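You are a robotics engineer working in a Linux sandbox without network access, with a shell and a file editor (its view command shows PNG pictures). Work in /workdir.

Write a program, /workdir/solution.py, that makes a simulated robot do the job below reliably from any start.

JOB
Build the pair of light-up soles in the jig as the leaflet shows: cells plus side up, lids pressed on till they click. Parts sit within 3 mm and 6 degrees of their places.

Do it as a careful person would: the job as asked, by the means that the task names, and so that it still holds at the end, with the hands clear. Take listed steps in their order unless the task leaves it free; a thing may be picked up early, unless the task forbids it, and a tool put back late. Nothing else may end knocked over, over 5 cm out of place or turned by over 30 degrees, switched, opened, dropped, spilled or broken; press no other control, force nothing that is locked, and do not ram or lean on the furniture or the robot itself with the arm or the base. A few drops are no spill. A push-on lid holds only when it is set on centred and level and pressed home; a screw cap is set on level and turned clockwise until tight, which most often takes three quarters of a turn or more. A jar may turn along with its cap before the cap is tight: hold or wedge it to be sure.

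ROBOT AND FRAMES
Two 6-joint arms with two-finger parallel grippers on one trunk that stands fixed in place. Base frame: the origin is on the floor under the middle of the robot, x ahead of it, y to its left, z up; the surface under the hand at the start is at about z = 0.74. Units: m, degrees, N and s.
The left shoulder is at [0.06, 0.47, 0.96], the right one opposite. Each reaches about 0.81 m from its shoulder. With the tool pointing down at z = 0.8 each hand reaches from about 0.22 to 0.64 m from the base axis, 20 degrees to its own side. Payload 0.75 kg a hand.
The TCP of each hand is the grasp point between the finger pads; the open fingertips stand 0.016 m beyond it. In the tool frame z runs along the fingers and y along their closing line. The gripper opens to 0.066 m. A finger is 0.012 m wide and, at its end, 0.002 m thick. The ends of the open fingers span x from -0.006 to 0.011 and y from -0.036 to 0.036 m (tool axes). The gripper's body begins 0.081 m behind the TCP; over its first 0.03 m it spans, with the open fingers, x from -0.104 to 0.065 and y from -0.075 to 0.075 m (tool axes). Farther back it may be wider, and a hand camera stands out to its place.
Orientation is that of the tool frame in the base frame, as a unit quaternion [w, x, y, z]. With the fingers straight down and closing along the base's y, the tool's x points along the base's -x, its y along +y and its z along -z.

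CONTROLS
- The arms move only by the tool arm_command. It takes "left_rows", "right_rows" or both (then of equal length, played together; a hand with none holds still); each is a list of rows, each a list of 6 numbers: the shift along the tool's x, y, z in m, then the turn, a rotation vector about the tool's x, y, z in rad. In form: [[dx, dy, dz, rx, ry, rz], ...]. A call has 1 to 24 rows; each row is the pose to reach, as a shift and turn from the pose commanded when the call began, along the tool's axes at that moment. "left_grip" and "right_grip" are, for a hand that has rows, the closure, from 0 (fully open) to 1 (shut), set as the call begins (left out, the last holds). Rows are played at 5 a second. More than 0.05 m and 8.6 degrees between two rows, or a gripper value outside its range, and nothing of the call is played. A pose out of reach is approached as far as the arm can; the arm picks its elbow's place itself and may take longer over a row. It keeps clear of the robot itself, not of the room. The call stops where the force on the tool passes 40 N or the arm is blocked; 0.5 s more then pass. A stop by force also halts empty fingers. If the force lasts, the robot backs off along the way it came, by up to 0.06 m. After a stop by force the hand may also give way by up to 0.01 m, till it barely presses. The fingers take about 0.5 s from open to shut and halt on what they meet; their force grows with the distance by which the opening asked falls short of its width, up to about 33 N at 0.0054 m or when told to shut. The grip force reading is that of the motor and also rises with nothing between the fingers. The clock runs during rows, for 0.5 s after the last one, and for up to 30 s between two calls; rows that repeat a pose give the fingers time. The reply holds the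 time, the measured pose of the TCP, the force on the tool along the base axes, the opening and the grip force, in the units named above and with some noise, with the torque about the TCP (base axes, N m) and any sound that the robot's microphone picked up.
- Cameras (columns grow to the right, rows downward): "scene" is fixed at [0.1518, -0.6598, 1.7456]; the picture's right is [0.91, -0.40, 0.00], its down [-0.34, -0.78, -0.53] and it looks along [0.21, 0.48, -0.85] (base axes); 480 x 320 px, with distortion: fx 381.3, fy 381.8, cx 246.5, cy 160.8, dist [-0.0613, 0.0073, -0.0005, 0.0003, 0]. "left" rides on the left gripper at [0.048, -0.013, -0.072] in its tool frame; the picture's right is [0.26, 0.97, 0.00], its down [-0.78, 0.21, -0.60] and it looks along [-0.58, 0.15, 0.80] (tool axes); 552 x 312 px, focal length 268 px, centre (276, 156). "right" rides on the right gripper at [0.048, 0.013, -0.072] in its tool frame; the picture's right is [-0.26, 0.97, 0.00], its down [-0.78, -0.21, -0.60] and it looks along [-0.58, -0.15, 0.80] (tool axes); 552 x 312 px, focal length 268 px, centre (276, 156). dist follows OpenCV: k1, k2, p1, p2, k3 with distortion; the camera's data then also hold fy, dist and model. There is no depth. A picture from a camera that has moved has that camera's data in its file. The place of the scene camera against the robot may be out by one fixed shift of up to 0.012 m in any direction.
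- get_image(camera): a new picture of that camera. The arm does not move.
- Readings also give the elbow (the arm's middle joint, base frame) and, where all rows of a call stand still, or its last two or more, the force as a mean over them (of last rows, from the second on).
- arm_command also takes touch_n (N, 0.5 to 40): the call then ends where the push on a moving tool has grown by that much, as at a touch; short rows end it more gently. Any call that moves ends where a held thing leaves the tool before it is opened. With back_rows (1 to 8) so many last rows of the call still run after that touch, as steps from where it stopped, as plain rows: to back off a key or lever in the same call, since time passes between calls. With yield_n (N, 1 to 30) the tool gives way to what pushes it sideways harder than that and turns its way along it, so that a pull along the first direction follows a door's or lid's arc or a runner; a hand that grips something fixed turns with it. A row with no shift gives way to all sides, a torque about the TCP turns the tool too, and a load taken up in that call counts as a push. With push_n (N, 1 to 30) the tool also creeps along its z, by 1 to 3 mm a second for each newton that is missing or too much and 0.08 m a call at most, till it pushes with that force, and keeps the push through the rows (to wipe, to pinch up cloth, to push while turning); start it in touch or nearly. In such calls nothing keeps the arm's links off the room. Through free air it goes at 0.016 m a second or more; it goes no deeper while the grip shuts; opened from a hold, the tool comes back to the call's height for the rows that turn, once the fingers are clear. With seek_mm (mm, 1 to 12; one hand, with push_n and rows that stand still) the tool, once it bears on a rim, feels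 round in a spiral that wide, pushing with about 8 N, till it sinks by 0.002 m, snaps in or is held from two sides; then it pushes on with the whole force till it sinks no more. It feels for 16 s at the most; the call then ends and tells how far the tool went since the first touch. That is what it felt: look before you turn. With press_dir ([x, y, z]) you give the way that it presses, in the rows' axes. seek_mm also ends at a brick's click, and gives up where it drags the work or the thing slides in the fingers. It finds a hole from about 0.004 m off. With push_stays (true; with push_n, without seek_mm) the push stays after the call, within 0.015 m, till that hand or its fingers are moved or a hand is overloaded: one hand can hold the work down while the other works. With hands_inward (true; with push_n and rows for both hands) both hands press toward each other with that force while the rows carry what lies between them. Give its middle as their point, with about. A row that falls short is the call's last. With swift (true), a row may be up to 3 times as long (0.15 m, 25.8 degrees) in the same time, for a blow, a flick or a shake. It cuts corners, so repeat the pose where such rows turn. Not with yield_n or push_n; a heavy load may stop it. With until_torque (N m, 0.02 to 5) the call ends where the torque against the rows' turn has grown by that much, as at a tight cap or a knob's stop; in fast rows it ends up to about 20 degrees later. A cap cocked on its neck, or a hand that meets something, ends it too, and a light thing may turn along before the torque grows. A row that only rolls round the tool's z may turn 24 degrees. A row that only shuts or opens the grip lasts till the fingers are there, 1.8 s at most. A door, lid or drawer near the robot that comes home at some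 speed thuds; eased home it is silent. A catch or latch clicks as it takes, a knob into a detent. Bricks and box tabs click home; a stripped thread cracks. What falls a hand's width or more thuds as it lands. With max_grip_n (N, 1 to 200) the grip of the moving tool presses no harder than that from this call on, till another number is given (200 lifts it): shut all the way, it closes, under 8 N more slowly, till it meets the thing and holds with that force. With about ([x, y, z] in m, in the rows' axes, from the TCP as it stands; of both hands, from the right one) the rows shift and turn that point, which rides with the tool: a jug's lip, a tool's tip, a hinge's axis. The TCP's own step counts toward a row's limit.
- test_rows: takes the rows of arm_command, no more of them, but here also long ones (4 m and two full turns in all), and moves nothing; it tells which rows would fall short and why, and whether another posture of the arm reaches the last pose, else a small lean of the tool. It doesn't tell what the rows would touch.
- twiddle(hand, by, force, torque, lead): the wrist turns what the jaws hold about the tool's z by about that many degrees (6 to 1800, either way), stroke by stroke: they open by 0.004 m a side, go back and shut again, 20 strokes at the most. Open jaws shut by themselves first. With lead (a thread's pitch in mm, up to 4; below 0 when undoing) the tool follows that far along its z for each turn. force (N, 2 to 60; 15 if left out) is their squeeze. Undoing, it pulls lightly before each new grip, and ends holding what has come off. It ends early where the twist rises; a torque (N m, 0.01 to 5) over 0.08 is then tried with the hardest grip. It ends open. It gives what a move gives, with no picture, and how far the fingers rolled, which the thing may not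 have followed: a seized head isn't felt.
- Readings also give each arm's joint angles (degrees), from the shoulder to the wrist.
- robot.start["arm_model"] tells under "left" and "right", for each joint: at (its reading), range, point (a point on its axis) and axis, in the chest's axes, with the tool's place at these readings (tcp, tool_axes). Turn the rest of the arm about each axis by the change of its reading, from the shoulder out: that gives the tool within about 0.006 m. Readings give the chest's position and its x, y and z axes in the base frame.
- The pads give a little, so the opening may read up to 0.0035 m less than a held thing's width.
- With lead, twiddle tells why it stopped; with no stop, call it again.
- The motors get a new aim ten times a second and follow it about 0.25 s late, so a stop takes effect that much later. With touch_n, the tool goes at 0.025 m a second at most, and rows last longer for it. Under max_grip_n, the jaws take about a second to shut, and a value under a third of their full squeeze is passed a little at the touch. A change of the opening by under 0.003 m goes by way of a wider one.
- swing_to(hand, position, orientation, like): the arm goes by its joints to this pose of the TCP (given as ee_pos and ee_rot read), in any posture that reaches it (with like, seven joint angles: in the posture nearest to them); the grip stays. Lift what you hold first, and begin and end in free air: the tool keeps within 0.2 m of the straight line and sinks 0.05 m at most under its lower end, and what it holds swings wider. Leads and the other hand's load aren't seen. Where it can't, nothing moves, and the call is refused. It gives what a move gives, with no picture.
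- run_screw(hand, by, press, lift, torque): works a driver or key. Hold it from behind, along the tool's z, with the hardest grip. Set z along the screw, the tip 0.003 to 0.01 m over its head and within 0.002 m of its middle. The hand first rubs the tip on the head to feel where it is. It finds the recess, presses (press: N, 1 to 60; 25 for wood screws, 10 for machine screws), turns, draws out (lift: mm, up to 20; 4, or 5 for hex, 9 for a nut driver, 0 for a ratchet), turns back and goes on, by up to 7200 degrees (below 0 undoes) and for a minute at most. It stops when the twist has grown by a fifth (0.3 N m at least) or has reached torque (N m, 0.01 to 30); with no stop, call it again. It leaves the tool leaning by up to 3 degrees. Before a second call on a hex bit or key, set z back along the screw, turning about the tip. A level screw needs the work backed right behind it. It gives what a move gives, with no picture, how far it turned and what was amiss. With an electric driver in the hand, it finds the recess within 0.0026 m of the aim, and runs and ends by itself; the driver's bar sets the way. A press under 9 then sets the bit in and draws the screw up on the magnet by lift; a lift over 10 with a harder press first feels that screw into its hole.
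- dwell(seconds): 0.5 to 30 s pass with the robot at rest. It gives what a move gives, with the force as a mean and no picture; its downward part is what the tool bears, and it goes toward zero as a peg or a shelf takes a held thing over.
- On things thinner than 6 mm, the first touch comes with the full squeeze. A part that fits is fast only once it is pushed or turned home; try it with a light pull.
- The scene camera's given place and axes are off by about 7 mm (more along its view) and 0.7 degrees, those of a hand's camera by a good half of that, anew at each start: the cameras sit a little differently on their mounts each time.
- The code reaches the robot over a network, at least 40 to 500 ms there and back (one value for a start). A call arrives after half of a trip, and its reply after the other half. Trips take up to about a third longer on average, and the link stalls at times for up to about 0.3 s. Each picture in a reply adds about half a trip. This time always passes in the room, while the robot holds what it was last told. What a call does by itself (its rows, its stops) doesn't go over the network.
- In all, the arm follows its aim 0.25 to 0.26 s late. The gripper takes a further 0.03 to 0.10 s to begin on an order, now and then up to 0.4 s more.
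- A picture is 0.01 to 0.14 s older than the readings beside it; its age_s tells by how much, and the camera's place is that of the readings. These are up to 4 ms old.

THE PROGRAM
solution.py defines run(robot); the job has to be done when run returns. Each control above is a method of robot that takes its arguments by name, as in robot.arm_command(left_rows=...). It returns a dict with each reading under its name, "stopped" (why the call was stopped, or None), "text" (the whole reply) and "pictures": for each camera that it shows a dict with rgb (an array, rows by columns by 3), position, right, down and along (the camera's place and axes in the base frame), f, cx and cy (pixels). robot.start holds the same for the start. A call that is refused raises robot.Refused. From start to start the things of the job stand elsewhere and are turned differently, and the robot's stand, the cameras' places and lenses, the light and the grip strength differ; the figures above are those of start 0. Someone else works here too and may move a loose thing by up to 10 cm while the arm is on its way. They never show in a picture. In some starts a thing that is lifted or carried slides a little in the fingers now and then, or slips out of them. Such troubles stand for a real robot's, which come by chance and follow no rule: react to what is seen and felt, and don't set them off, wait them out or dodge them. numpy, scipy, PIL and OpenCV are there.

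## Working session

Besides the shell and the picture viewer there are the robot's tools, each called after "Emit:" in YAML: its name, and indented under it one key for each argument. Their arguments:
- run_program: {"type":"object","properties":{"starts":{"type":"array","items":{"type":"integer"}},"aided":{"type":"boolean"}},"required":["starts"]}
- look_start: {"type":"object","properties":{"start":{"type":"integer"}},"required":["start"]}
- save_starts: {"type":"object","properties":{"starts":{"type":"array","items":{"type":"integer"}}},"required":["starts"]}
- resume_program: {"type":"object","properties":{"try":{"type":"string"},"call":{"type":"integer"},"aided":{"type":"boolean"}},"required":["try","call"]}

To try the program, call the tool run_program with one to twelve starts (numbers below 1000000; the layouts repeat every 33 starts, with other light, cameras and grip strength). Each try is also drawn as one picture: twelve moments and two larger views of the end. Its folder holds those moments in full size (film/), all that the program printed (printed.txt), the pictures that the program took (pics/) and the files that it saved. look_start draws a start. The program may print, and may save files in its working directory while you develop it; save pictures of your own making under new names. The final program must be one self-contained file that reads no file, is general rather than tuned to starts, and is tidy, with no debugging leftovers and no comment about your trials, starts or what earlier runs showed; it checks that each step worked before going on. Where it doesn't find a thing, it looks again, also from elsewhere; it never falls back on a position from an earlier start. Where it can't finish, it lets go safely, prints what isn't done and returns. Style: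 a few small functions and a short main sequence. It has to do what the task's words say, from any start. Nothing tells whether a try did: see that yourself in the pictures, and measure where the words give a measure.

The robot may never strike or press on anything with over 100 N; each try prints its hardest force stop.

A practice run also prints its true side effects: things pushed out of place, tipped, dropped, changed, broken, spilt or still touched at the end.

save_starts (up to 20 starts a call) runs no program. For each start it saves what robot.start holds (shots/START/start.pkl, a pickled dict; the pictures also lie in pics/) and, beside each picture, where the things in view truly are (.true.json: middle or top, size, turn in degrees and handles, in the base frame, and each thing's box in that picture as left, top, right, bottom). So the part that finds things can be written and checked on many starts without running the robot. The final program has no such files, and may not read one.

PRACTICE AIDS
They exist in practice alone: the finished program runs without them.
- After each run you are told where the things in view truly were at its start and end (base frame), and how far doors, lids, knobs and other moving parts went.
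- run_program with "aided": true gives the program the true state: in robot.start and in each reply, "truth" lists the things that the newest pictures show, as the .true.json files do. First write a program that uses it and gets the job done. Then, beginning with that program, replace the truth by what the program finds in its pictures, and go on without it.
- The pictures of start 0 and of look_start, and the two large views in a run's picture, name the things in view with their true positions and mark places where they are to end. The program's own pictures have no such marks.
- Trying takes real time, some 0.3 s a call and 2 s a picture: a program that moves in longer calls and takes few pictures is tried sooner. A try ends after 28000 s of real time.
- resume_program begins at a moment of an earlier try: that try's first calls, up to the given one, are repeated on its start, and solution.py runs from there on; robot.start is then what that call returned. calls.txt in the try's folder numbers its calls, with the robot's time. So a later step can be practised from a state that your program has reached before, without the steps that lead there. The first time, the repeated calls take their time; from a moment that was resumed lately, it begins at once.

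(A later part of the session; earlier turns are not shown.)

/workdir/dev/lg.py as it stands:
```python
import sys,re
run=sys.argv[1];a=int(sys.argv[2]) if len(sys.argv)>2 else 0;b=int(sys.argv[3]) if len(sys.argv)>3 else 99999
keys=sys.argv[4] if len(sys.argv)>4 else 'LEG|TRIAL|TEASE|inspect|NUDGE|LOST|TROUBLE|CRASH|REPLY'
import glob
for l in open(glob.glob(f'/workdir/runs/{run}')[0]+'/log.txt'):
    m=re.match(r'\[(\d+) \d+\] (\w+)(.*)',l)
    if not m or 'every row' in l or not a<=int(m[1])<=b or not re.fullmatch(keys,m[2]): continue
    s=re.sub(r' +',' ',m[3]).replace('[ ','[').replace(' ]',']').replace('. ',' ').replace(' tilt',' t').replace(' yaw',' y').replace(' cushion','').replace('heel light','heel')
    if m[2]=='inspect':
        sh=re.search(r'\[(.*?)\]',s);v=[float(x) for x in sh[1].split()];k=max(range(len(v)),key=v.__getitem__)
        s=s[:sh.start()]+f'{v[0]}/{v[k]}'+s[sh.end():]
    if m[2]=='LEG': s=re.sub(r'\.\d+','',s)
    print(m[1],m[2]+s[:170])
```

```bash
cd /workdir; for a in "16 185 270" "17 237 350" "18 215 314" "19 258 366" "4 527 630" "16 314 427"; do set -- $a; echo "== $1"; python3 dev/lg.py 022_start$1 $2 $(($3-1)) 'LEG|LOST|TRIAL|width|REPLY|RESYNC|hook' | cut -c1-125; done
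```

```text
== 16
185 LEG ball 1 1 True 26 18 [518 27 764.] cost 1
198 width 25.00 26.36 <338 459 z0-9 y129 t0>
206 hook [-0.5 -0.9 0.] [-0.8 3 6.9 8.5 -4.7 0.4]
208 TRIAL ball no proud 5.6 depth 5.9 lift 4.5 [0.7 1.6 5.2 0.7 -0.5 -0.1] <517 27 z29-38 y-90 t1> 
214 hook [0.8 -0.6 0.] [-1.2 2.2 6.2 6.4 7.7 0.3]
216 TRIAL ball no proud 5.3 depth 5.9 lift 4.4 [1.2 1.2 5.1 0.4 -0.1 0.1] <517 25 z28-38 y-90 t1> 
222 hook [-0.5 -0.9 0.] [1.5 2.1 6.1 8.4 -4.9 0.1]
224 TRIAL ball no proud 5.5 depth 5.9 lift 4.4 [1.2 1.7 5.2 0.7 -0.2 -0.4] <518 25 z29-38 y-90 t1> 
230 hook [0.8 -0.6 0.] [-3.2 1.4 5.9 6.7 7.7 0.1]
232 TRIAL ball no proud 5.2 depth 5.9 lift 4.4 [0.9 1.3 5.1 0.5 0.2 -0.2] <517 25 z28-38 y-90 t1> 
241 LEG ball 1 1 True 52 18 [518 25 764.] cost 1
249 width 51.20 52.01 <340 454 z0-10 y128 t1>
258 hook [-0.5 -0.9 0.] [-0 5.7 11.3 9.4 -4.5 -0.]
260 TRIAL ball OK proud 4.7 depth 5.9 lift 3.1 [0.5 0.9 4.3 1.4 0.2 0.1] <516 26 z28-38 y-90 t1> 
== 17
237 LEG ball 1 1 True 52 6 [471 72 764] cost 0
246 width 50.90 52.01 <261 181 z0-10 y82 t1>
256 hook [-0.5 -0.9 0.] [2.2 1.4 5.5 8.5 -5.1 -0.]
258 TRIAL ball no proud 5.6 depth 5.9 lift 2.7 [1.8 1 5 1.3 -0.5 -0.] <467 74 z29-39 y-90 t1> 
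265 hook [-0.8 0.6 0.] [3.5 -1 7 -6.5 -7.9 0.3]
268 TRIAL ball no proud 6.1 depth 5.9 lift 2.7 [4 -0.2 5.9 -0.1 -0.4 0.3] <467 73 z30-39 y-90 t0> 
275 hook [-0.5 -0.9 0.] [2.6 1.5 6.2 8.5 -5.4 0.3]
278 TRIAL ball no proud 5.7 depth 5.9 lift 2.7 [1.9 0.9 5.1 1.2 -0.7 0.] <466 74 z29-39 y-91 t0> 
285 hook [-0.8 0.6 0.] [4.4 -2.8 7.3 -6.5 -8.4 -0.1]
287 TRIAL ball no proud 5.9 depth 5.9 lift 2.8 [2.9 -0.1 5.7 0 -0.5 -0.5] <466 74 z30-39 y-90 t0> 
297 LEG ball 1 1 True 26 6 [472 73 764] cost 0
305 width 24.80 26.36 <261 182 z0-10 y82 t1>
316 hook [-0.5 -0.9 0.] [2 2.8 6.9 9 -5.2 0.1]
319 TRIAL ball no proud 5.2 depth 5.9 lift 3.5 [2.2 0.8 5.1 -0 -0.1 -0.6] <466 75 z30-39 y-90 t0> 
327 hook [-0.8 0.6 0.] [2.4 -2.5 7.5 -6.3 -7.7 0.1]
330 TRIAL ball no proud 5.2 depth 5.9 lift 3.5 [1.7 0.3 4.8 0.2 -0.7 -0.2] <467 76 z29-38 y-89 t1> 
337 hook [-0.5 -0.9 0.] [0.6 3.7 6.8 8.9 -5.1 0.1]
340 TRIAL ball OK proud 4.7 depth 5.9 lift 3.5 [1.1 1 4.5 0.1 0.4 0.] <467 76 z28-38 y-89 t0> 
== 18
215 LEG ball 1 1 True 52 -0 [468 76 764.] cost 0
228 width 50.80 52.01 <262 259 z0-9 y-31 t0>
238 hook [-0.5 -0.9 0.] [0.4 2.7 8 9.1 -4.9 0.1]
241 TRIAL ball no proud 4.8 depth 5.9 lift 2.3 [0.8 0.7 4.6 -0.8 -0 -0.3] <467 76 z28-38 y-89 t1> 
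249 hook [-0.8 0.6 0.] [3.2 -1.9 7.4 -6.4 -8 -0.3]
252 TRIAL ball no proud 5.6 depth 5.9 lift 2.2 [2.5 1.4 5.4 -0.2 -0.4 -0.4] <469 75 z29-39 y-90 t1> 
259 hook [-0.5 -0.9 0.] [-0.9 5.7 8.5 9.1 -4.7 0.4]
262 TRIAL ball no proud 4.9 depth 5.9 lift 2.3 [0.8 0.7 4.6 -1 -0 -0.4] <468 76 z28-38 y-89 t1> 
270 hook [-0.8 0.6 0.] [2.5 -0.5 8 -6.2 -7.8 -0.]
272 TRIAL ball no proud 5.5 depth 5.9 lift 2.3 [2.6 1.5 5.3 -0.2 -0.5 -0.] <468 74 z29-39 y-89 t1> 
282 LEG ball 1 1 True 52 -0 [469 76 764.] cost 0
293 width 50.80 52.01 <265 257 z0-11 y-30 t2>
300 hook [-0.5 -0.9 0.] [0 4.2 8.4 8.8 -5.1 0.4]
302 TRIAL ball OK proud 4.1 depth 5.9 lift 2.5 [0.9 0.3 4.1 -0.1 -0 -0.3] <467 76 z28-38 y-90 t1> 
== 19
258 LEG ball 1 1 True 52 12 [512 72 764] cost 0
272 width 50.80 52.01 <324 134 z0-10 y51 t1>
283 hook [-0.5 -0.9 0.] [3.7 1.2 6.7 8.6 -5.1 -0.1]
286 TRIAL ball no proud 6.1 depth 5.9 lift 3.3 [2.1 1.1 5.5 1.5 -0.4 0.] <517 74 z28-39 y-90 t2> 
293 hook [-0.8 0.6 0.] [2.2 -0.6 6.6 -6.4 -7.9 0.2]
295 TRIAL ball no proud 5.6 depth 5.9 lift 3.2 [1.9 1.2 4.9 1.9 -0.4 -0.4] <518 74 z28-39 y-90 t1> 
303 hook [-0.5 -0.9 0.] [0.9 2.4 8.6 8.9 -5.1 0.2]
306 TRIAL ball no proud 5.6 depth 5.9 lift 3.2 [2 0.8 5 1.4 -0.5 -0.2] <517 74 z28-39 y-90 t2> 
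312 hook [-0.8 0.6 0.] [2.1 -1.7 6.2 -6.5 -7.7 0.2]
315 TRIAL ball no proud 5.3 depth 5.9 lift 3.2 [1.7 1.3 4.9 0.8 -0.2 -0.] <518 75 z28-39 y-89 t1> 
325 LEG ball 1 1 True 26 12 [513 71 764] cost 0
336 width 25.30 26.36 <324 133 z0-9 y51 t0>
346 hook [-0.5 -0.9 0.] [0.8 1.3 7.1 8.3 -5 0.]
348 TRIAL ball no proud 6.0 depth 5.9 lift 2.9 [2.8 1.5 5.7 0.5 -0.4 -0.4] <518 74 z29-39 y-90 t1> 
354 hook [-0.8 0.6 0.] [2.4 -2.1 6.3 -6.6 -7.8 0.1]
356 TRIAL ball OK proud 4.4 depth 5.9 lift 2.9 [1 1.1 4.2 0.1 -0.4 -0.2] <518 76 z28-38 y-89 t1> 
== 4
527 LEG toe -1 -1 True 49 18 [498 -129 763] cost 1
535 width 47.90 49.00 <390 92 z0-10 y-169 t1>
543 hook [0.8 -0.6 0.] [-1.3 1 9.3 6.3 7.5 -0.1]
545 TRIAL toe no proud 5.4 depth 5.9 lift 5.0 [2.5 -0.4 5.2 -0.1 -0.2 0.] <502 -131 z29-40 y-91 t3> 
551 hook [0.8 -0.6 0.] [1.2 2.5 9.6 6.2 7.5 -0.1]
553 TRIAL toe no proud 5.3 depth 5.9 lift 5.0 [4.2 1.6 5 0.7 -0.8 -0.7] <505 -132 z30-39 y-91 t0> 
559 hook [0.8 -0.6 0.] [-1.6 3.1 9.8 6.6 7.7 -0.1]
561 TRIAL toe no proud 5.1 depth 5.9 lift 5.1 [2.4 0.4 5 -0.2 -0.2 -0.8] <504 -130 z29-39 y-91 t1> 
567 hook [0.8 -0.6 0.] [-1.6 2.9 9.9 6.8 7.6 -0.2]
569 TRIAL toe no proud 5.7 depth 5.9 lift 5.1 [2.1 1.4 5.6 -0.1 -0 -0.5] <506 -129 z30-40 y-91 t1> 
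577 LEG toe -1 1 False 29 6 [260 35 740.] cost 2
592 width 28.50 29.86 <391 93 z0-9 y-170 t1>
602 LEG toe -1 -1 True 29 6 [500 -128 763] cost 0
611 width 28.70 29.86 <265 37 z0-9 y-60 t0>
618 hook [0.8 -0.6 0.] [-1.2 -0.5 6.8 5.9 7.6 -0.2]
620 TRIAL toe OK proud 3.6 depth 5.9 lift 3.8 [-0.1 0.7 3.5 -0.1 -0.3 0.8] <505 -127 z28-37 y-90 t0> 
== 16
314 LEG toe 1 -1 True 49 36 [556 25 763] cost 3
325 width 47.60 49.00 <303 -316 z0-10 y97 t1>
334 hook [-0.8 -0.6 0.] [1.6 1.5 8.3 6.6 -7.1 -0.3]
336 TRIAL toe no proud 5.8 depth 5.9 lift 3.3 [0.1 3.1 5.6 0.7 0.4 -0.2] <556 28 z29-40 y-90 t2> 
342 hook [-0.8 -0.6 0.] [0.9 -0 9.6 6.8 -7.5 0.4]
344 TRIAL toe no proud 5.8 depth 5.9 lift 3.3 [0.5 3 5.7 0.3 -0 0.1] <556 27 z29-39 y-89 t1> 
350 hook [-0.8 -0.6 0.] [3.5 2.7 7.2 6.7 -7.6 0.1]
352 TRIAL toe no proud 6.2 depth 5.9 lift 3.3 [1.6 3.3 6.1 0.2 0.2 -0.1] <556 27 z30-40 y-89 t1> 
358 hook [-0.8 -0.6 0.] [2.5 2.1 8.2 6.8 -7.6 0.2]
360 TRIAL toe no proud 6.2 depth 5.9 lift 3.3 [1.6 3.5 6.1 0.3 0.2 -0.1] <557 27 z30-40 y-89 t1> 
370 LEG toe 1 -1 False 29 6 [340 -65 740.] cost 4
382 width 28.40 29.86 <303 -312 z1-10 y99 t1>
392 LEG toe 1 1 True 29 30 [556 28 763] cost 2
399 RESYNC [5.3 -1.2 4.7]
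409 width 28.70 29.86 <336 -62 z0-10 y-98 t1>
416 hook [-0.8 -0.6 0.] [1.6 0.1 9 6.7 -8.2 0.3]
418 TRIAL toe OK proud 4.1 depth 5.9 lift 2.2 [-0.4 -0.2 3.4 1.2 -1.5 -0.1] <552 29 z26-38 y-89 t3> 
```

```bash
cd /workdir; wc -l dev/src/*.py; cat dev/src/a_base.py dev/src/b_see.py
```

```text
  235 dev/src/a_base.py
  243 dev/src/b_see.py
  214 dev/src/c_world.py
  248 dev/src/d_plan.py
  202 dev/src/e_arm.py
  530 dev/src/f_job.py
 1672 total
"""Builds the pair of light-up soles in the jig.

The hand cameras find the parts by their outlines, and the same pictures calibrate the arms.
Lengths are in mm, angles in radians unless named degrees, poses are 4 x 4 matrices.
"""
from collections import namedtuple
from contextlib import suppress
from functools import cache

import cv2
import numpy as np
from scipy.interpolate import CubicSpline
from scipy.ndimage import gaussian_filter1d
from scipy.spatial import cKDTree
from scipy.spatial.transform import Rotation

TABLE = 740.0
X, Y, Z = np.eye(3)
norm, rad = np.linalg.norm, np.radians


class Trouble(Exception):
    """A step that can't be carried through."""


class Lost(Exception):
    """A part is not where it was taken to be."""


# ---------------------------------------------------------------- poses

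def pose(shift=(0, 0, 0), turn=(0, 0, 0)):
    shift, turn = np.broadcast_arrays(np.array(shift, float), np.array(turn, float))
    T = np.zeros(shift.shape[:-1] + (4, 4))
    T[..., :3, :3] = Rotation.from_rotvec(turn.reshape(-1, 3).copy()).as_matrix().reshape(T[..., :3, :3].shape)
    T[..., :3, 3], T[..., 3, 3] = shift, 1
    return T


def spin(axis, angle):
    return pose(turn=np.multiply.outer(angle, axis))


def inv(T):
    return np.linalg.inv(T)


def twist(T):
    return np.r_[T[:3, 3], Rotation.from_matrix(T[:3, :3]).as_rotvec()]


def untwist(d):
    return pose(d[:3], d[3:])


def carry(T, points):
    return points @ np.swapaxes(T[..., :3, :3], -1, -2) + T[..., None, :3, 3]


def adjoint(T):
    """Takes a small twist in the frame T to the frame in which T is given."""
    R = T[:3, :3]
    return np.block([[R, np.cross(T[:3, 3], R.T).T], [0 * R, R]])


def yaw_of(T):
    return np.arctan2(T[1, 0], T[0, 0])


def level(T, z):
    return pose((T[0, 3], T[1, 3], z), yaw_of(T) * Z)


def raised(T, height):
    return pose(np.multiply.outer(height, Z)) @ T


def at_height(curve, z):
    return np.c_[curve, np.broadcast_to(z, len(curve))]


# ---------------------------------------------------------------- the parts' drawings

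def normals(curve):
    t = np.roll(curve, -1, 0) - np.roll(curve, 1, 0)
    return np.c_[t[:, 1], -t[:, 0]] / np.maximum(norm(t, axis=1), 1e-9)[:, None]


def evenly(curve, step=1.5):
    ring = np.vstack([curve, curve[:1]])
    s = np.r_[0, np.cumsum(norm(np.diff(ring, axis=0), axis=1))]
    at = np.linspace(0, s[-1], max(8, int(s[-1] / step)), endpoint=False)
    return np.c_[np.interp(at, s, ring[:, 0]), np.interp(at, s, ring[:, 1])]


def spline(knots, step=1.5):
    ring = np.array(knots + knots[:1])
    s = np.r_[0, np.cumsum(norm(np.diff(ring, axis=0), axis=1))]
    return evenly(CubicSpline(s, ring, bc_type="periodic")(np.linspace(0, s[-1], 900, endpoint=False)), step)


def rounded(width, length, radius, step=1.5):
    a = (np.arange(120) + 0.5) * np.pi / 60
    way = np.c_[np.cos(a), np.sin(a)]
    return evenly(radius * way + np.sign(way) * [width / 2 - radius, length / 2 - radius], step)


def circle(diameter):
    return rounded(diameter, diameter, diameter / 2)


def grown(curve, by):
    return curve + by * normals(curve)


# Outlines of the left sole: x to the right, y toward the toe.
SOLE = spline([(-11.8, 88.2), (-27, 69.1), (-35.5, 30.9), (-29.1, -23.6), (-26.9, -57.3), (-20.2, -83.7), (-15.3, -88.6),
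               (17.1, -88), (26.8, -60.9), (26.6, -21.9), (28.3, -1.7), (32.7, 19.1), (22.6, 83.3), (12.2, 91.9)], 3)
POCKETS = {
    "toe cushion": ((-0.1, 68.2), spline([(24.8, -6.6), (25, -3.3), (24.3, -1), (7.7, 18.1), (-8.9, 13.8), (-20.2, -0.3),
                                          (-24.6, -11.1), (-25.1, -14), (-23, -17.7), (-19.3, -18.4), (-17.2, -18),
                                          (20.1, -9.7), (22, -9.1)])),
    "ball cushion": ((-0.3, 30.4), spline([(25.8, 17.4), (22.7, 19), (19.9, 18.7), (9.1, 16.3), (-20.3, 9.7), (-25.9, 7.2),
                                           (-27.1, 1.9), (-27.2, -1.6), (-26.6, -12.1), (-24.9, -17.6), (-21.9, -18.9),
                                           (-18.7, -18.5), (20.9, -9.7), (23.1, -9), (25.1, -7.3), (26.1, -3.7),
                                           (27.2, 11.9)])),
    "shank": ((0.3, -13), rounded(17.6, 41.4, 4.1)),
    "heel light": ((0.45, -59), rounded(32.3, 38.3, 4.9)),
}
JIG_POCKET = np.array([-52.2, -0.25])
GAP = 0.8
LETTERS = {1: [[(-2.9, 4.6), (-2.9, -4.3), (3.4, -4.3)]],
           -1: [[(-3, -4.3), (-3, 3.8), (1.5, 3.8), (2.9, 1.9), (1.5, -0.3), (-3, -0.3)], [(0.3, -0.3), (3, -4.3)]]}


class Shape:
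    """A part as a prism, with the edges that a camera sees. The tint grows from the surroundings to the part."""

    def __init__(self, rim, height, tint, holes=(), foot=0.0, side=1):
        def mirrored(curve):
            return (curve * [side, 1])[::side]

        self.rim, self.height, self.tint, self.foot = mirrored(rim), height, np.array(tint, float), foot
        self.holes, self.dark = [mirrored(hole) for hole in holes], max(tint) < 0
        edges = [(self.rim, height, 1, 0), (self.rim, foot, 1, 1)] + [(hole, height, -1, 2) for hole in self.holes]
        self.points = np.vstack([at_height(curve, z) for curve, z, _, _ in edges])
        self.normals = np.vstack([at_height(sign * normals(curve), 0) for curve, _, sign, _ in edges])
        self.group = np.concatenate([np.full(len(curve), group) for curve, _, _, group in edges])
        self.hull = self.points[self.group < 2][::3]
        self.radius = norm(self.rim, axis=1).max()
        self.step = norm(self.rim[1] - self.rim[0])


def drawings(side):
    inlay = {kind: grown(curve, -GAP) for kind, (_, curve) in POCKETS.items()}
    tray = grown(SOLE, 4.74) + JIG_POCKET
    parts = {
        "jig": (rounded(223.5, 229.5, 0.3, 4), 12.8, (1, 0.3, 0), [tray, (tray * [-1, 1])[::-1]]),
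        "outsole": (grown(SOLE, 3.74), 14, (1, 0, -0.8), [grown(SOLE, 0.83)]),
        "midsole": (SOLE, 18.05, (1, 1, 1), [curve + at for at, curve in POCKETS.values()]),
        "toe cushion": (inlay["toe cushion"], 9, (1, 1, -2)),
        "ball cushion": (inlay["ball cushion"], 9, (-1.3, 0, 1)),
        "shank": (inlay["shank"], 5.5, (-1, -1, -1)),
        "heel light": (grown(inlay["heel light"], 0.1), 16.5, (-1, 2, -0.8), [circle(21.55)]),
        "lid": (circle(25.3), 9.2, (2, -1, -1), (), 3.8),
        "cell": (circle(19.8), 3.1, (0, 0, 0)),
        "cell rest": (circle(39.3), 3.3, (0, 0, 0)),
    }
    return {kind: Shape(*args, side=side) for kind, args in parts.items()}


SHAPES = {side: drawings(side) for side in (1, -1)}
HANDED = ("outsole", "midsole", "toe cushion", "ball cushion")
ROUND = ("cell", "cell rest", "lid")
REST_HEIGHT = 16.0

# ---------------------------------------------------------------- the arm and its hand

UPPER, FORE, WRIST, CRANK = 305.8, 300.0, 199.7, rad(11.22)
# The joints' ranges for planning, and for commands.
LOW, HIGH = rad([-170, -100, 27, -168, 12, -168]), rad([170, 69.4, 170, 168, 121, 168])
ENDS = rad([[-174, -103, 15, -174, 2, -174], [174, 69.8, 177, 174, 125.5, 174]])
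OPEN = 66.0
# A finger's outline at its tip: x, distance outward from the pad's edge, z.
FINGER_EDGE = np.array([(13.8, 14.3, -12.6), (8.3, 0.3, 16.7), (-1.7, -0.1, 15.7), (-11.9, 2.7, -12.6)])
FINGER_PIECES = [np.array([(8.3, 0.3, 16.7), (-1.7, -0.1, 15.7), (18, 24, -33), (18, 4.5, -33), (-26, 6.5, -52)]),
                 np.array([(x, y, z) for x, z in ((18, -29), (23, -36), (24, -45), (-20, -45)) for y in (4.5, 27)] +
                          [(x, y, z) for x, z in ((17, -62), (-30, -80)) for y in (7, 45)])]


def finger(points, sign, width):
    return np.c_[points[:, 0], sign * (width / 2 + points[:, 1]), points[:, 2]]


def shoulder(side):
    return np.array([60, 470 * side, 960.0])


def forward(side, q):
    q = np.moveaxis(q, -1, 0)
    T = pose(shoulder(side)) @ spin(Z, q[0]) @ spin(Y, q[1] + CRANK) @ pose(UPPER * Z) @ spin(Y, q[2] - CRANK)
    return T @ pose(FORE * Z) @ spin(Z, q[3]) @ spin(Y, q[4]) @ spin(Z, q[5]) @ pose(WRIST * Z)


def inverse(side, T):
    w = T[..., :3, 3] - WRIST * T[..., :3, 2] - shoulder(side)
    d = np.minimum(norm(w, axis=-1), UPPER + FORE - 0.01)
    heading = np.arctan2(w[..., 1], w[..., 0])
    upper = np.arctan2(norm(w[..., :2], axis=-1), w[..., 2])
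    upper = upper - np.arccos(np.clip((UPPER ** 2 + d * d - FORE ** 2) / (2 * UPPER * d), -1, 1))
    bend = np.arccos(np.clip((d * d - UPPER ** 2 - FORE ** 2) / (2 * UPPER * FORE), -1, 1))
    M = spin(Y, -upper - bend) @ spin(Z, -heading) @ T
    return np.stack([heading, upper - CRANK, bend + CRANK, np.arctan2(M[..., 1, 2], M[..., 0, 2]),
                     np.arccos(np.clip(M[..., 2, 2], -1, 1)), np.arctan2(M[..., 2, 1], -M[..., 2, 0])], -1)


def joint_margin(q):
    return np.minimum(q - LOW, HIGH - q).min(-1)


def picture_pose(picture):
    T = pose(1000 * np.array(picture["position"]))
    T[:3, :3] = Rotation.from_matrix(np.array([picture[k] for k in ("right", "down", "along")]).T).as_matrix()
    return T


def tool_pose(reply, name):
    w, x, y, z = reply[name + "_ee_rot"]
    return pose(1000 * np.array(reply[name + "_ee_pos"]), Rotation.from_quat([x, y, z, w]).as_rotvec())


def given_mount(side):
    right, along = np.array([0.257 * side, 0.9665, 0]), np.array([-0.576, 0.153 * side, 0.803])
    return picture_pose(dict(position=(0.048, -0.013 * side, -0.072), right=right, down=np.cross(along, right), along=along))


# ---------------------------------------------------------------- pictures

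MAT = np.array([115.0, 133.0, 148.0])
# How much the lower edge of a part's wall counts: a seat hides it and shadows blur it.
IN_SEAT, ON_MAT, IN_AIR = 0.0, 0.3, 1.0


class View:
    """One picture of a hand camera, white-balanced on the mat, with the fingers masked."""

    def __init__(self, picture, mount, width):
        self.f, self.centre = picture["f"], np.array([picture["cx"], picture["cy"]]) - 0.5
        self.rgb = np.array(picture["rgb"], np.float32)
        self.size = np.array(self.rgb.shape[1::-1])
        self.camera, self.arm = None, None
        self.fingers = self.mask([carry(inv(mount), finger(piece, sign, width))
                                  for sign in (1, -1) for piece in FINGER_PIECES], 4)
        soft = cv2.GaussianBlur(self.rgb, (0, 0), 1) + 8
        chroma = np.log(soft / MAT)
        like_mat = (np.ptp(chroma, axis=2) < 0.17) & (abs(chroma[..., 1]) < 0.5) & ~self.fingers
        gain = (MAT + 8) / np.median(soft[like_mat], axis=0) if like_mat.mean() > 0.1 else np.ones(3)
        self.rgb *= np.float32(gain)
        soft *= np.float32(gain)
        self.light = soft[..., 1]
        self.red, self.blue = np.log(soft[..., 0] / self.light), np.log(soft[..., 2] / self.light)
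        self.grey = (abs(self.red) < 0.13) & (abs(self.blue) < 0.12) & (self.blue - self.red < 0.12)
        self.mat = (abs(self.red + 0.16) < 0.1) & (abs(self.blue - 0.11) < 0.08) & ~self.grey & ~self.fingers

    def pixels(self, points):
        return self.f * points[..., :2] / np.maximum(points[..., 2:], 3) + self.centre

    def on_plane(self, pixels, z):
        rays = np.c_[(pixels - self.centre) / self.f, np.ones(len(pixels))] @ self.camera[:3, :3].T
        return self.camera[:2, 3] + rays[:, :2] * ((z - self.camera[2, 3]) / np.minimum(rays[:, 2], -1e-3))[:, None]

    def mask(self, bodies, margin):
        mask = np.zeros(self.rgb.shape[:2], np.uint8)
        for points in bodies:
            if points[:, 2].min() > -25:
                cv2.fillConvexPoly(mask, cv2.convexHull(self.pixels(points).round().astype(np.int32)), 1)
        return cv2.dilate(mask, np.ones((2 * margin + 1,) * 2, np.uint8)) > 0

    def shows(self, pixels, hidden):
        at = np.clip(pixels, 0, self.size - 1).round().astype(int)
        return ((pixels > 3) & (pixels < self.size - 4)).all(-1) & ~hidden[at[..., 1], at[..., 0]]

    def takes_in(self, spots):
        """Which spots of the bench the picture shows well, with their surroundings."""
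        around = carry(inv(self.camera), spots[:, None] + at_height(circle(2) * 30, 0))
        steep = norm(spots - self.camera[:3, 3], axis=1) < min(480, 1.7 * (self.camera[2, 3] - TABLE))
        return self.shows(self.pixels(around), self.fingers).all(1) & steep

    def sample(self, pixels):
        return cv2.remap(self.rgb, np.float32(pixels), None, cv2.INTER_CUBIC, borderMode=cv2.BORDER_REPLICATE)

    def edges(self, pixels, across, tint, reach):
        """Offsets along `across` to the nearest strong fall of the tint, and how strong that is."""
        steps = np.arange(-reach - 1.5, reach + 1.6, 0.5)
        line, along = pixels[:, None] + steps[:, None] * across[:, None], across[:, None, ::-1] * [1, -1]
        colours = sum(self.sample(line + k * along) for k in (-1, 0, 1)) / 3
        fall = (colours[:, :-4] - colours[:, 4:] + colours[:, 1:-3] - colours[:, 3:-1]) / 3
        strength = norm(fall, axis=2) * (fall @ tint >= 0)
        middle = strength[:, 1:-1]
        peaks = np.sqrt(middle) * (middle >= strength[:, :-2]) * (middle > strength[:, 2:])
        best = (peaks * np.exp(-(steps[3:-3] / reach) ** 2)).argmax(1)
        a, b, c = (strength[np.arange(len(best)), best + k] for k in range(3))
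        shift = np.clip(0.25 * (a - c) / np.minimum(a - 2 * b + c, -1e-6), -0.5, 0.5)
        return steps[3:-3][best] + shift, b * (peaks.max(1) > 0)

    def patches(self, kind):
        """Masks of the pixels that have the colour of this kind of part."""
        red, blue, light, grey = self.red, self.blue, self.light, self.grey
        return {
            "jig": lambda: [grey & (light < 105), grey & (light < 135)],
            "outsole": lambda: [(red > 0.3) & (blue < -0.25 * red)],
            "midsole": lambda: [grey & (light > 170), grey & (light > 205)],
            "toe cushion": lambda: [(blue < -0.35) & (abs(red - 0.1) < 0.2)],
            "ball cushion": lambda: [(blue - red > 0.47) & (blue > 0.14)],
            "shank": lambda: [(grey & (light < 130)) | (light < 60)],
            "heel light": lambda: [(red < -0.05) & (blue < -0.02) & (red + blue < -0.17)],
            "lid": lambda: [(red > 0.22) & (blue > -0.3 * red)],
            "cell": lambda: [grey],
            "cell rest": lambda: [grey],
        }[kind]()


def edge_rows(view, shape, M, hidden, foot, reach):
    """Follows a shape's edges, with the shape at M in the camera's frame.

    Returns for each point how it moves with the pose, how far off it is found, how strongly, and two weights.
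    """
    points, outward = carry(M, shape.points), shape.normals @ M[:3, :3].T
    pixels = view.pixels(points)
    facing = -np.sum(points * outward, 1) / norm(points, axis=1)
    wall = facing * (shape.height - shape.foot) * view.f / points[:, 2].clip(3)
    walled = wall > (0 if foot == IN_AIR else 1 if shape.dark else 3)
    brink = 0 if shape.dark else 0.3 * (wall > 3) if foot == IN_AIR else 1
    worth = np.choose(shape.group, [np.where(walled, brink, 1), foot * walled, 1])
    use = view.shows(pixels, hidden) & (points[:, 2] > 30) & (worth > 0)
    if use.sum() < 6:
        return np.zeros((0, 7)), *np.zeros((4, 0))
    points, outward, pixels, wall, group = (a[use] for a in (points, outward, pixels, wall, shape.group))
    along = view.pixels(points + 0.1 * np.cross(M[:3, 2], outward)) - pixels
    across = along[:, ::-1] * [-1, 1] / norm(along, axis=1)[:, None]
    offset, strength = view.edges(pixels, across, shape.tint, reach)
    if foot == IN_AIR:
        strength *= (group != 0) | (wall < 3) | (offset < 0.6 * wall)
    slope = np.c_[across, -np.sum(across * points[:, :2], 1) / points[:, 2]] * view.f / points[:, 2:] @ M[:3, :3]
    J = np.c_[slope, np.cross(shape.points[use], slope), np.ones(len(slope))]
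    return J, offset, strength, worth[use], np.minimum(1, 2.5 * shape.step * norm(along, axis=1))


def fit(looks, shape, T, spread, start=None, foot=ON_MAT, reaches=(6, 4, 2.5, 2)):
    """Fits a shape's edges to pictures, each given as (view, camera's pose, hidden pixels).

    The pose T and its covariance `spread` are what is known. Returns the twist from T to the fitted pose, its
    covariance, the share of the edge points that were found and their number.
    """
    known = inv(np.pad(spread, (0, 1)) + np.diag([1e-4] * 3 + [1e-9] * 3 + [(0.3 * len(looks)) ** 2]))
    d = np.zeros(7) if start is None else np.r_[twist(inv(T) @ start), 0]
    for reach in reaches:
        rows = [edge_rows(view, shape, inv(camera) @ T @ untwist(d[:6]), hidden, foot, reach)
                for view, camera, hidden in looks]
        J, offset, strength, worth, density = map(np.concatenate, zip(*rows))
        if len(J) < 12:
            return d[:6], spread, 0.0, 0
        trust = np.clip((strength - 2) / 10, 0, 1) * worth * density
        step = np.r_[np.zeros(6), d[6]]
        for scale in (0.7, 0.4, 0.3, 0.3):
            weight = trust / (1 + ((offset - J @ step) / (scale * reach)) ** 2) ** 2 / (0.4 * reach) ** 2
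            H = known + J.T @ (J * weight[:, None])
            step = np.linalg.solve(H, J.T @ (weight * offset) - known @ np.r_[d[:6], 0])
        d = np.r_[twist(untwist(d[:6]) @ untwist(step[:6])), step[6]]
    found = np.exp(-((offset - J @ step) / 0.9) ** 2) * (strength > 4)
    return d[:6], inv(H)[:6, :6], np.average(found, weights=worth), len(found)


def blobs(view, kind, z):
    """Outlines, laid on the plane where they belong, of the patches that have a part's colour and size."""
    shape = SHAPES[1][kind]
    area = cv2.contourArea(np.float32((shape.holes[0] if kind == "jig" else shape.rim)))
    masks = [cv2.morphologyEx(np.uint8(m & ~view.fingers), cv2.MORPH_OPEN, np.ones((3, 3), np.uint8)) for m in view.patches(kind)]
    near_fingers = cv2.dilate(np.uint8(view.fingers), np.ones((5, 5), np.uint8)) > 0
    for contour in [c for mask in masks for c in cv2.findContours(mask, cv2.RETR_CCOMP, cv2.CHAIN_APPROX_NONE)[0]]:
        if len(contour) < 24 or cv2.contourArea(contour, oriented=True) > 0:
            continue
        pixels = gaussian_filter1d(contour[:, 0].astype(float), 1.5, axis=0, mode="wrap")
        top = view.on_plane(pixels, z + shape.height)
        toward = view.camera[:2, 3] - top
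        steep = norm(toward, axis=1).max() < 1.7 * (view.camera[2, 3] - z)
        if steep and 0.35 < cv2.contourArea(np.float32(top)) / area < 2.8:
            outward = normals(top)
            if kind not in ("jig", "midsole"):
                near = np.sum(outward * toward, 1) > 0
                top[near] = view.on_plane(pixels[near], z + shape.foot)
            use = np.flatnonzero(view.shows(pixels, near_fingers))
            around = (pixels - 5 * normals(pixels))[use]
            on_mat = kind == "jig" or z > TABLE + 1 or np.sum(view.shows(around, ~view.mat)) > 0.5 * len(use)
            if len(use) > 0.55 * len(pixels) and on_mat:
                use = use[::max(1, len(use) // 50)]
                yield top[use] @ [1, 1j], outward[use] @ [1, 1j]


def alignments(rim, points, outward, count):
    """The best ways (misfit, place, yaw) to lay an outline on points, which are given as complex numbers."""
    tree, model, model_out = cKDTree(rim), rim @ [1, 1j], normals(rim) @ [1, 1j]
    slack = 1.5 + np.ptp(rim) / 45

    def nearest(place, turn):
        local = (points - place[:, None]) / turn[:, None]
        gaps, index = tree.query(np.stack([local.real, local.imag], -1))
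        return np.minimum(gaps / slack / 2, 1).mean(1), model[index], 1 / (1 + (gaps / slack) ** 2)

    seeds = np.arange(3) * len(points) // 3
    turn = (outward[seeds, None] / model_out[::2]).ravel()
    place = (points[seeds, None] - turn.reshape(3, -1) * model[::2]).ravel()
    for keep in (30, 30, 20, 20, 14, 14, 14, 14, 14, 14):
        misfit, near, weight = nearest(place, turn)
        best = np.argsort(misfit)[:keep]
        misfit, near, weight = misfit[best], near[best], weight[best] / weight[best].sum(1)[:, None]
        here, there = weight @ points, np.sum(weight * near, 1)
        turn = np.exp(1j * np.angle(np.sum(weight * (points - here[:, None]) * np.conj(near - there[:, None]), 1)))
        place = here - turn * there
    found = []
    for m, p, t in zip(misfit, place, turn):
        if m < 0.55 and all(abs(t - np.exp(1j * yaw)) > 0.4 for _, _, yaw in found):
            found.append((m, p, np.angle(t)))
    return found[:count]


def coloured(view, kind, shape, T):
    """The share of a ring just inside a part's outline that has the part's colour."""
    ring = grown(shape.holes[0], -8) if kind == "jig" else grown(shape.rim, -1.6)
    pixels = view.pixels(carry(inv(view.camera) @ T, at_height(ring, shape.height)))
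    other = view.fingers | ~np.any(view.patches(kind), axis=0)
    return view.shows(pixels, other).sum() / max(1, view.shows(pixels, view.fingers).sum())


def plus_contrast(view, cell):
    """How clearly four dark spokes meet near the middle of a cell's top."""
    middles = np.mgrid[-3.5:3.6:0.5, -3.5:3.6:0.5].reshape(2, -1).T
    rings = (middles[:, None] + 2.6 * spin(Z, np.arange(48) * np.pi / 24)[:, :2, 0]).reshape(-1, 2)
    pixels = view.pixels(carry(inv(view.camera) @ cell.T, at_height(rings, cell.shape.height)))
    light = np.log(view.sample(pixels.reshape(-1, 48, 2)).sum(2).clip(0) + 30)
    spokes = np.minimum(np.roll(light, 6, 1), np.roll(light, -6, 1)) - light
    return spokes.reshape(-1, 4, 12).min(1).max()


def mark_match(view, M, shape, strokes):
    """How well dark strokes show in the middle of a part's top."""
    grid = np.stack(np.meshgrid(*[np.arange(-7.5, 7.6, 0.5)] * 2), -1).reshape(-1, 2)
    patch = view.sample(view.pixels(carry(M, at_height(grid, shape.height))).reshape(31, 31, 2)).sum(2)
    mark = np.zeros((25, 25), np.uint8)
    cv2.polylines(mark, [np.int32(np.round((np.array(s) * 2 + 12) * 8)) for s in strokes], False, 255, 2, cv2.LINE_AA, 3)
    return cv2.matchTemplate(-patch, cv2.GaussianBlur(np.float32(mark), (0, 0), 1), cv2.TM_CCOEFF_NORMED).max()


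def fit_mount(views, mount, width):
    """Where the camera truly sits, from the outline of the open fingers in pictures with differing backgrounds."""
    view = views[0]
    view.rgb = np.max([v.rgb for v in views], axis=0)
    grey = cv2.GaussianBlur(view.rgb.mean(2).clip(50, 100), (0, 0), 1.5)
    ends = np.array([finger(FINGER_EDGE, sign, width) for sign in (1, -1)])
    ways = np.repeat(np.diff(ends, axis=1).reshape(-1, 3), 12, 0)
    points = np.repeat(ends[:, :3].reshape(-1, 3), 12, 0) + np.tile(np.linspace(0.12, 0.88, 12), 6)[:, None] * ways
    points, ways = carry(inv(mount), points), ways @ mount[:3, :3]
    along = view.pixels(points + 0.01 * ways) - view.pixels(points)
    across = along[:, ::-1] * [-1, 1] * np.repeat([1, -1], 36)[:, None] / norm(along, axis=1)[:, None]
    shifts = np.mgrid[-10:10.1:0.8, -10:10.1:0.8, -24:24.1:1.5].reshape(3, -1).T
    pixels = view.pixels(points + shifts[:, None])
    outside, inside = (cv2.remap(grey, np.float32(pixels + k * across), None, cv2.INTER_LINEAR) for k in (2.5, -2.5))
    M = pose(shifts[np.argmax((outside - inside).sum(1))])
    known = np.diag(1 / np.r_[8, 8, 8, rad([0.3, 0.3, 0.3])] ** 2)
    for reach in (4, 3, 2, 2):
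        P = carry(M, points)
        offset, strength = view.edges(view.pixels(P), across, -np.ones(3), reach)
        slope = np.c_[across, -np.sum(across * P[:, :2], 1) / P[:, 2]] * view.f / P[:, 2:]
        J, weight = np.c_[slope, np.cross(P, slope)], (strength > 6) / (1 + (3 * offset / reach) ** 2)
        M = untwist(np.linalg.solve(known + J.T @ (J * weight[:, None]), J.T @ (weight * offset) - known @ twist(M))) @ M
    fit_mount.quality = np.mean((abs(offset) < 0.7) & (strength > 6))  #DEV
    return mount @ inv(M)
```

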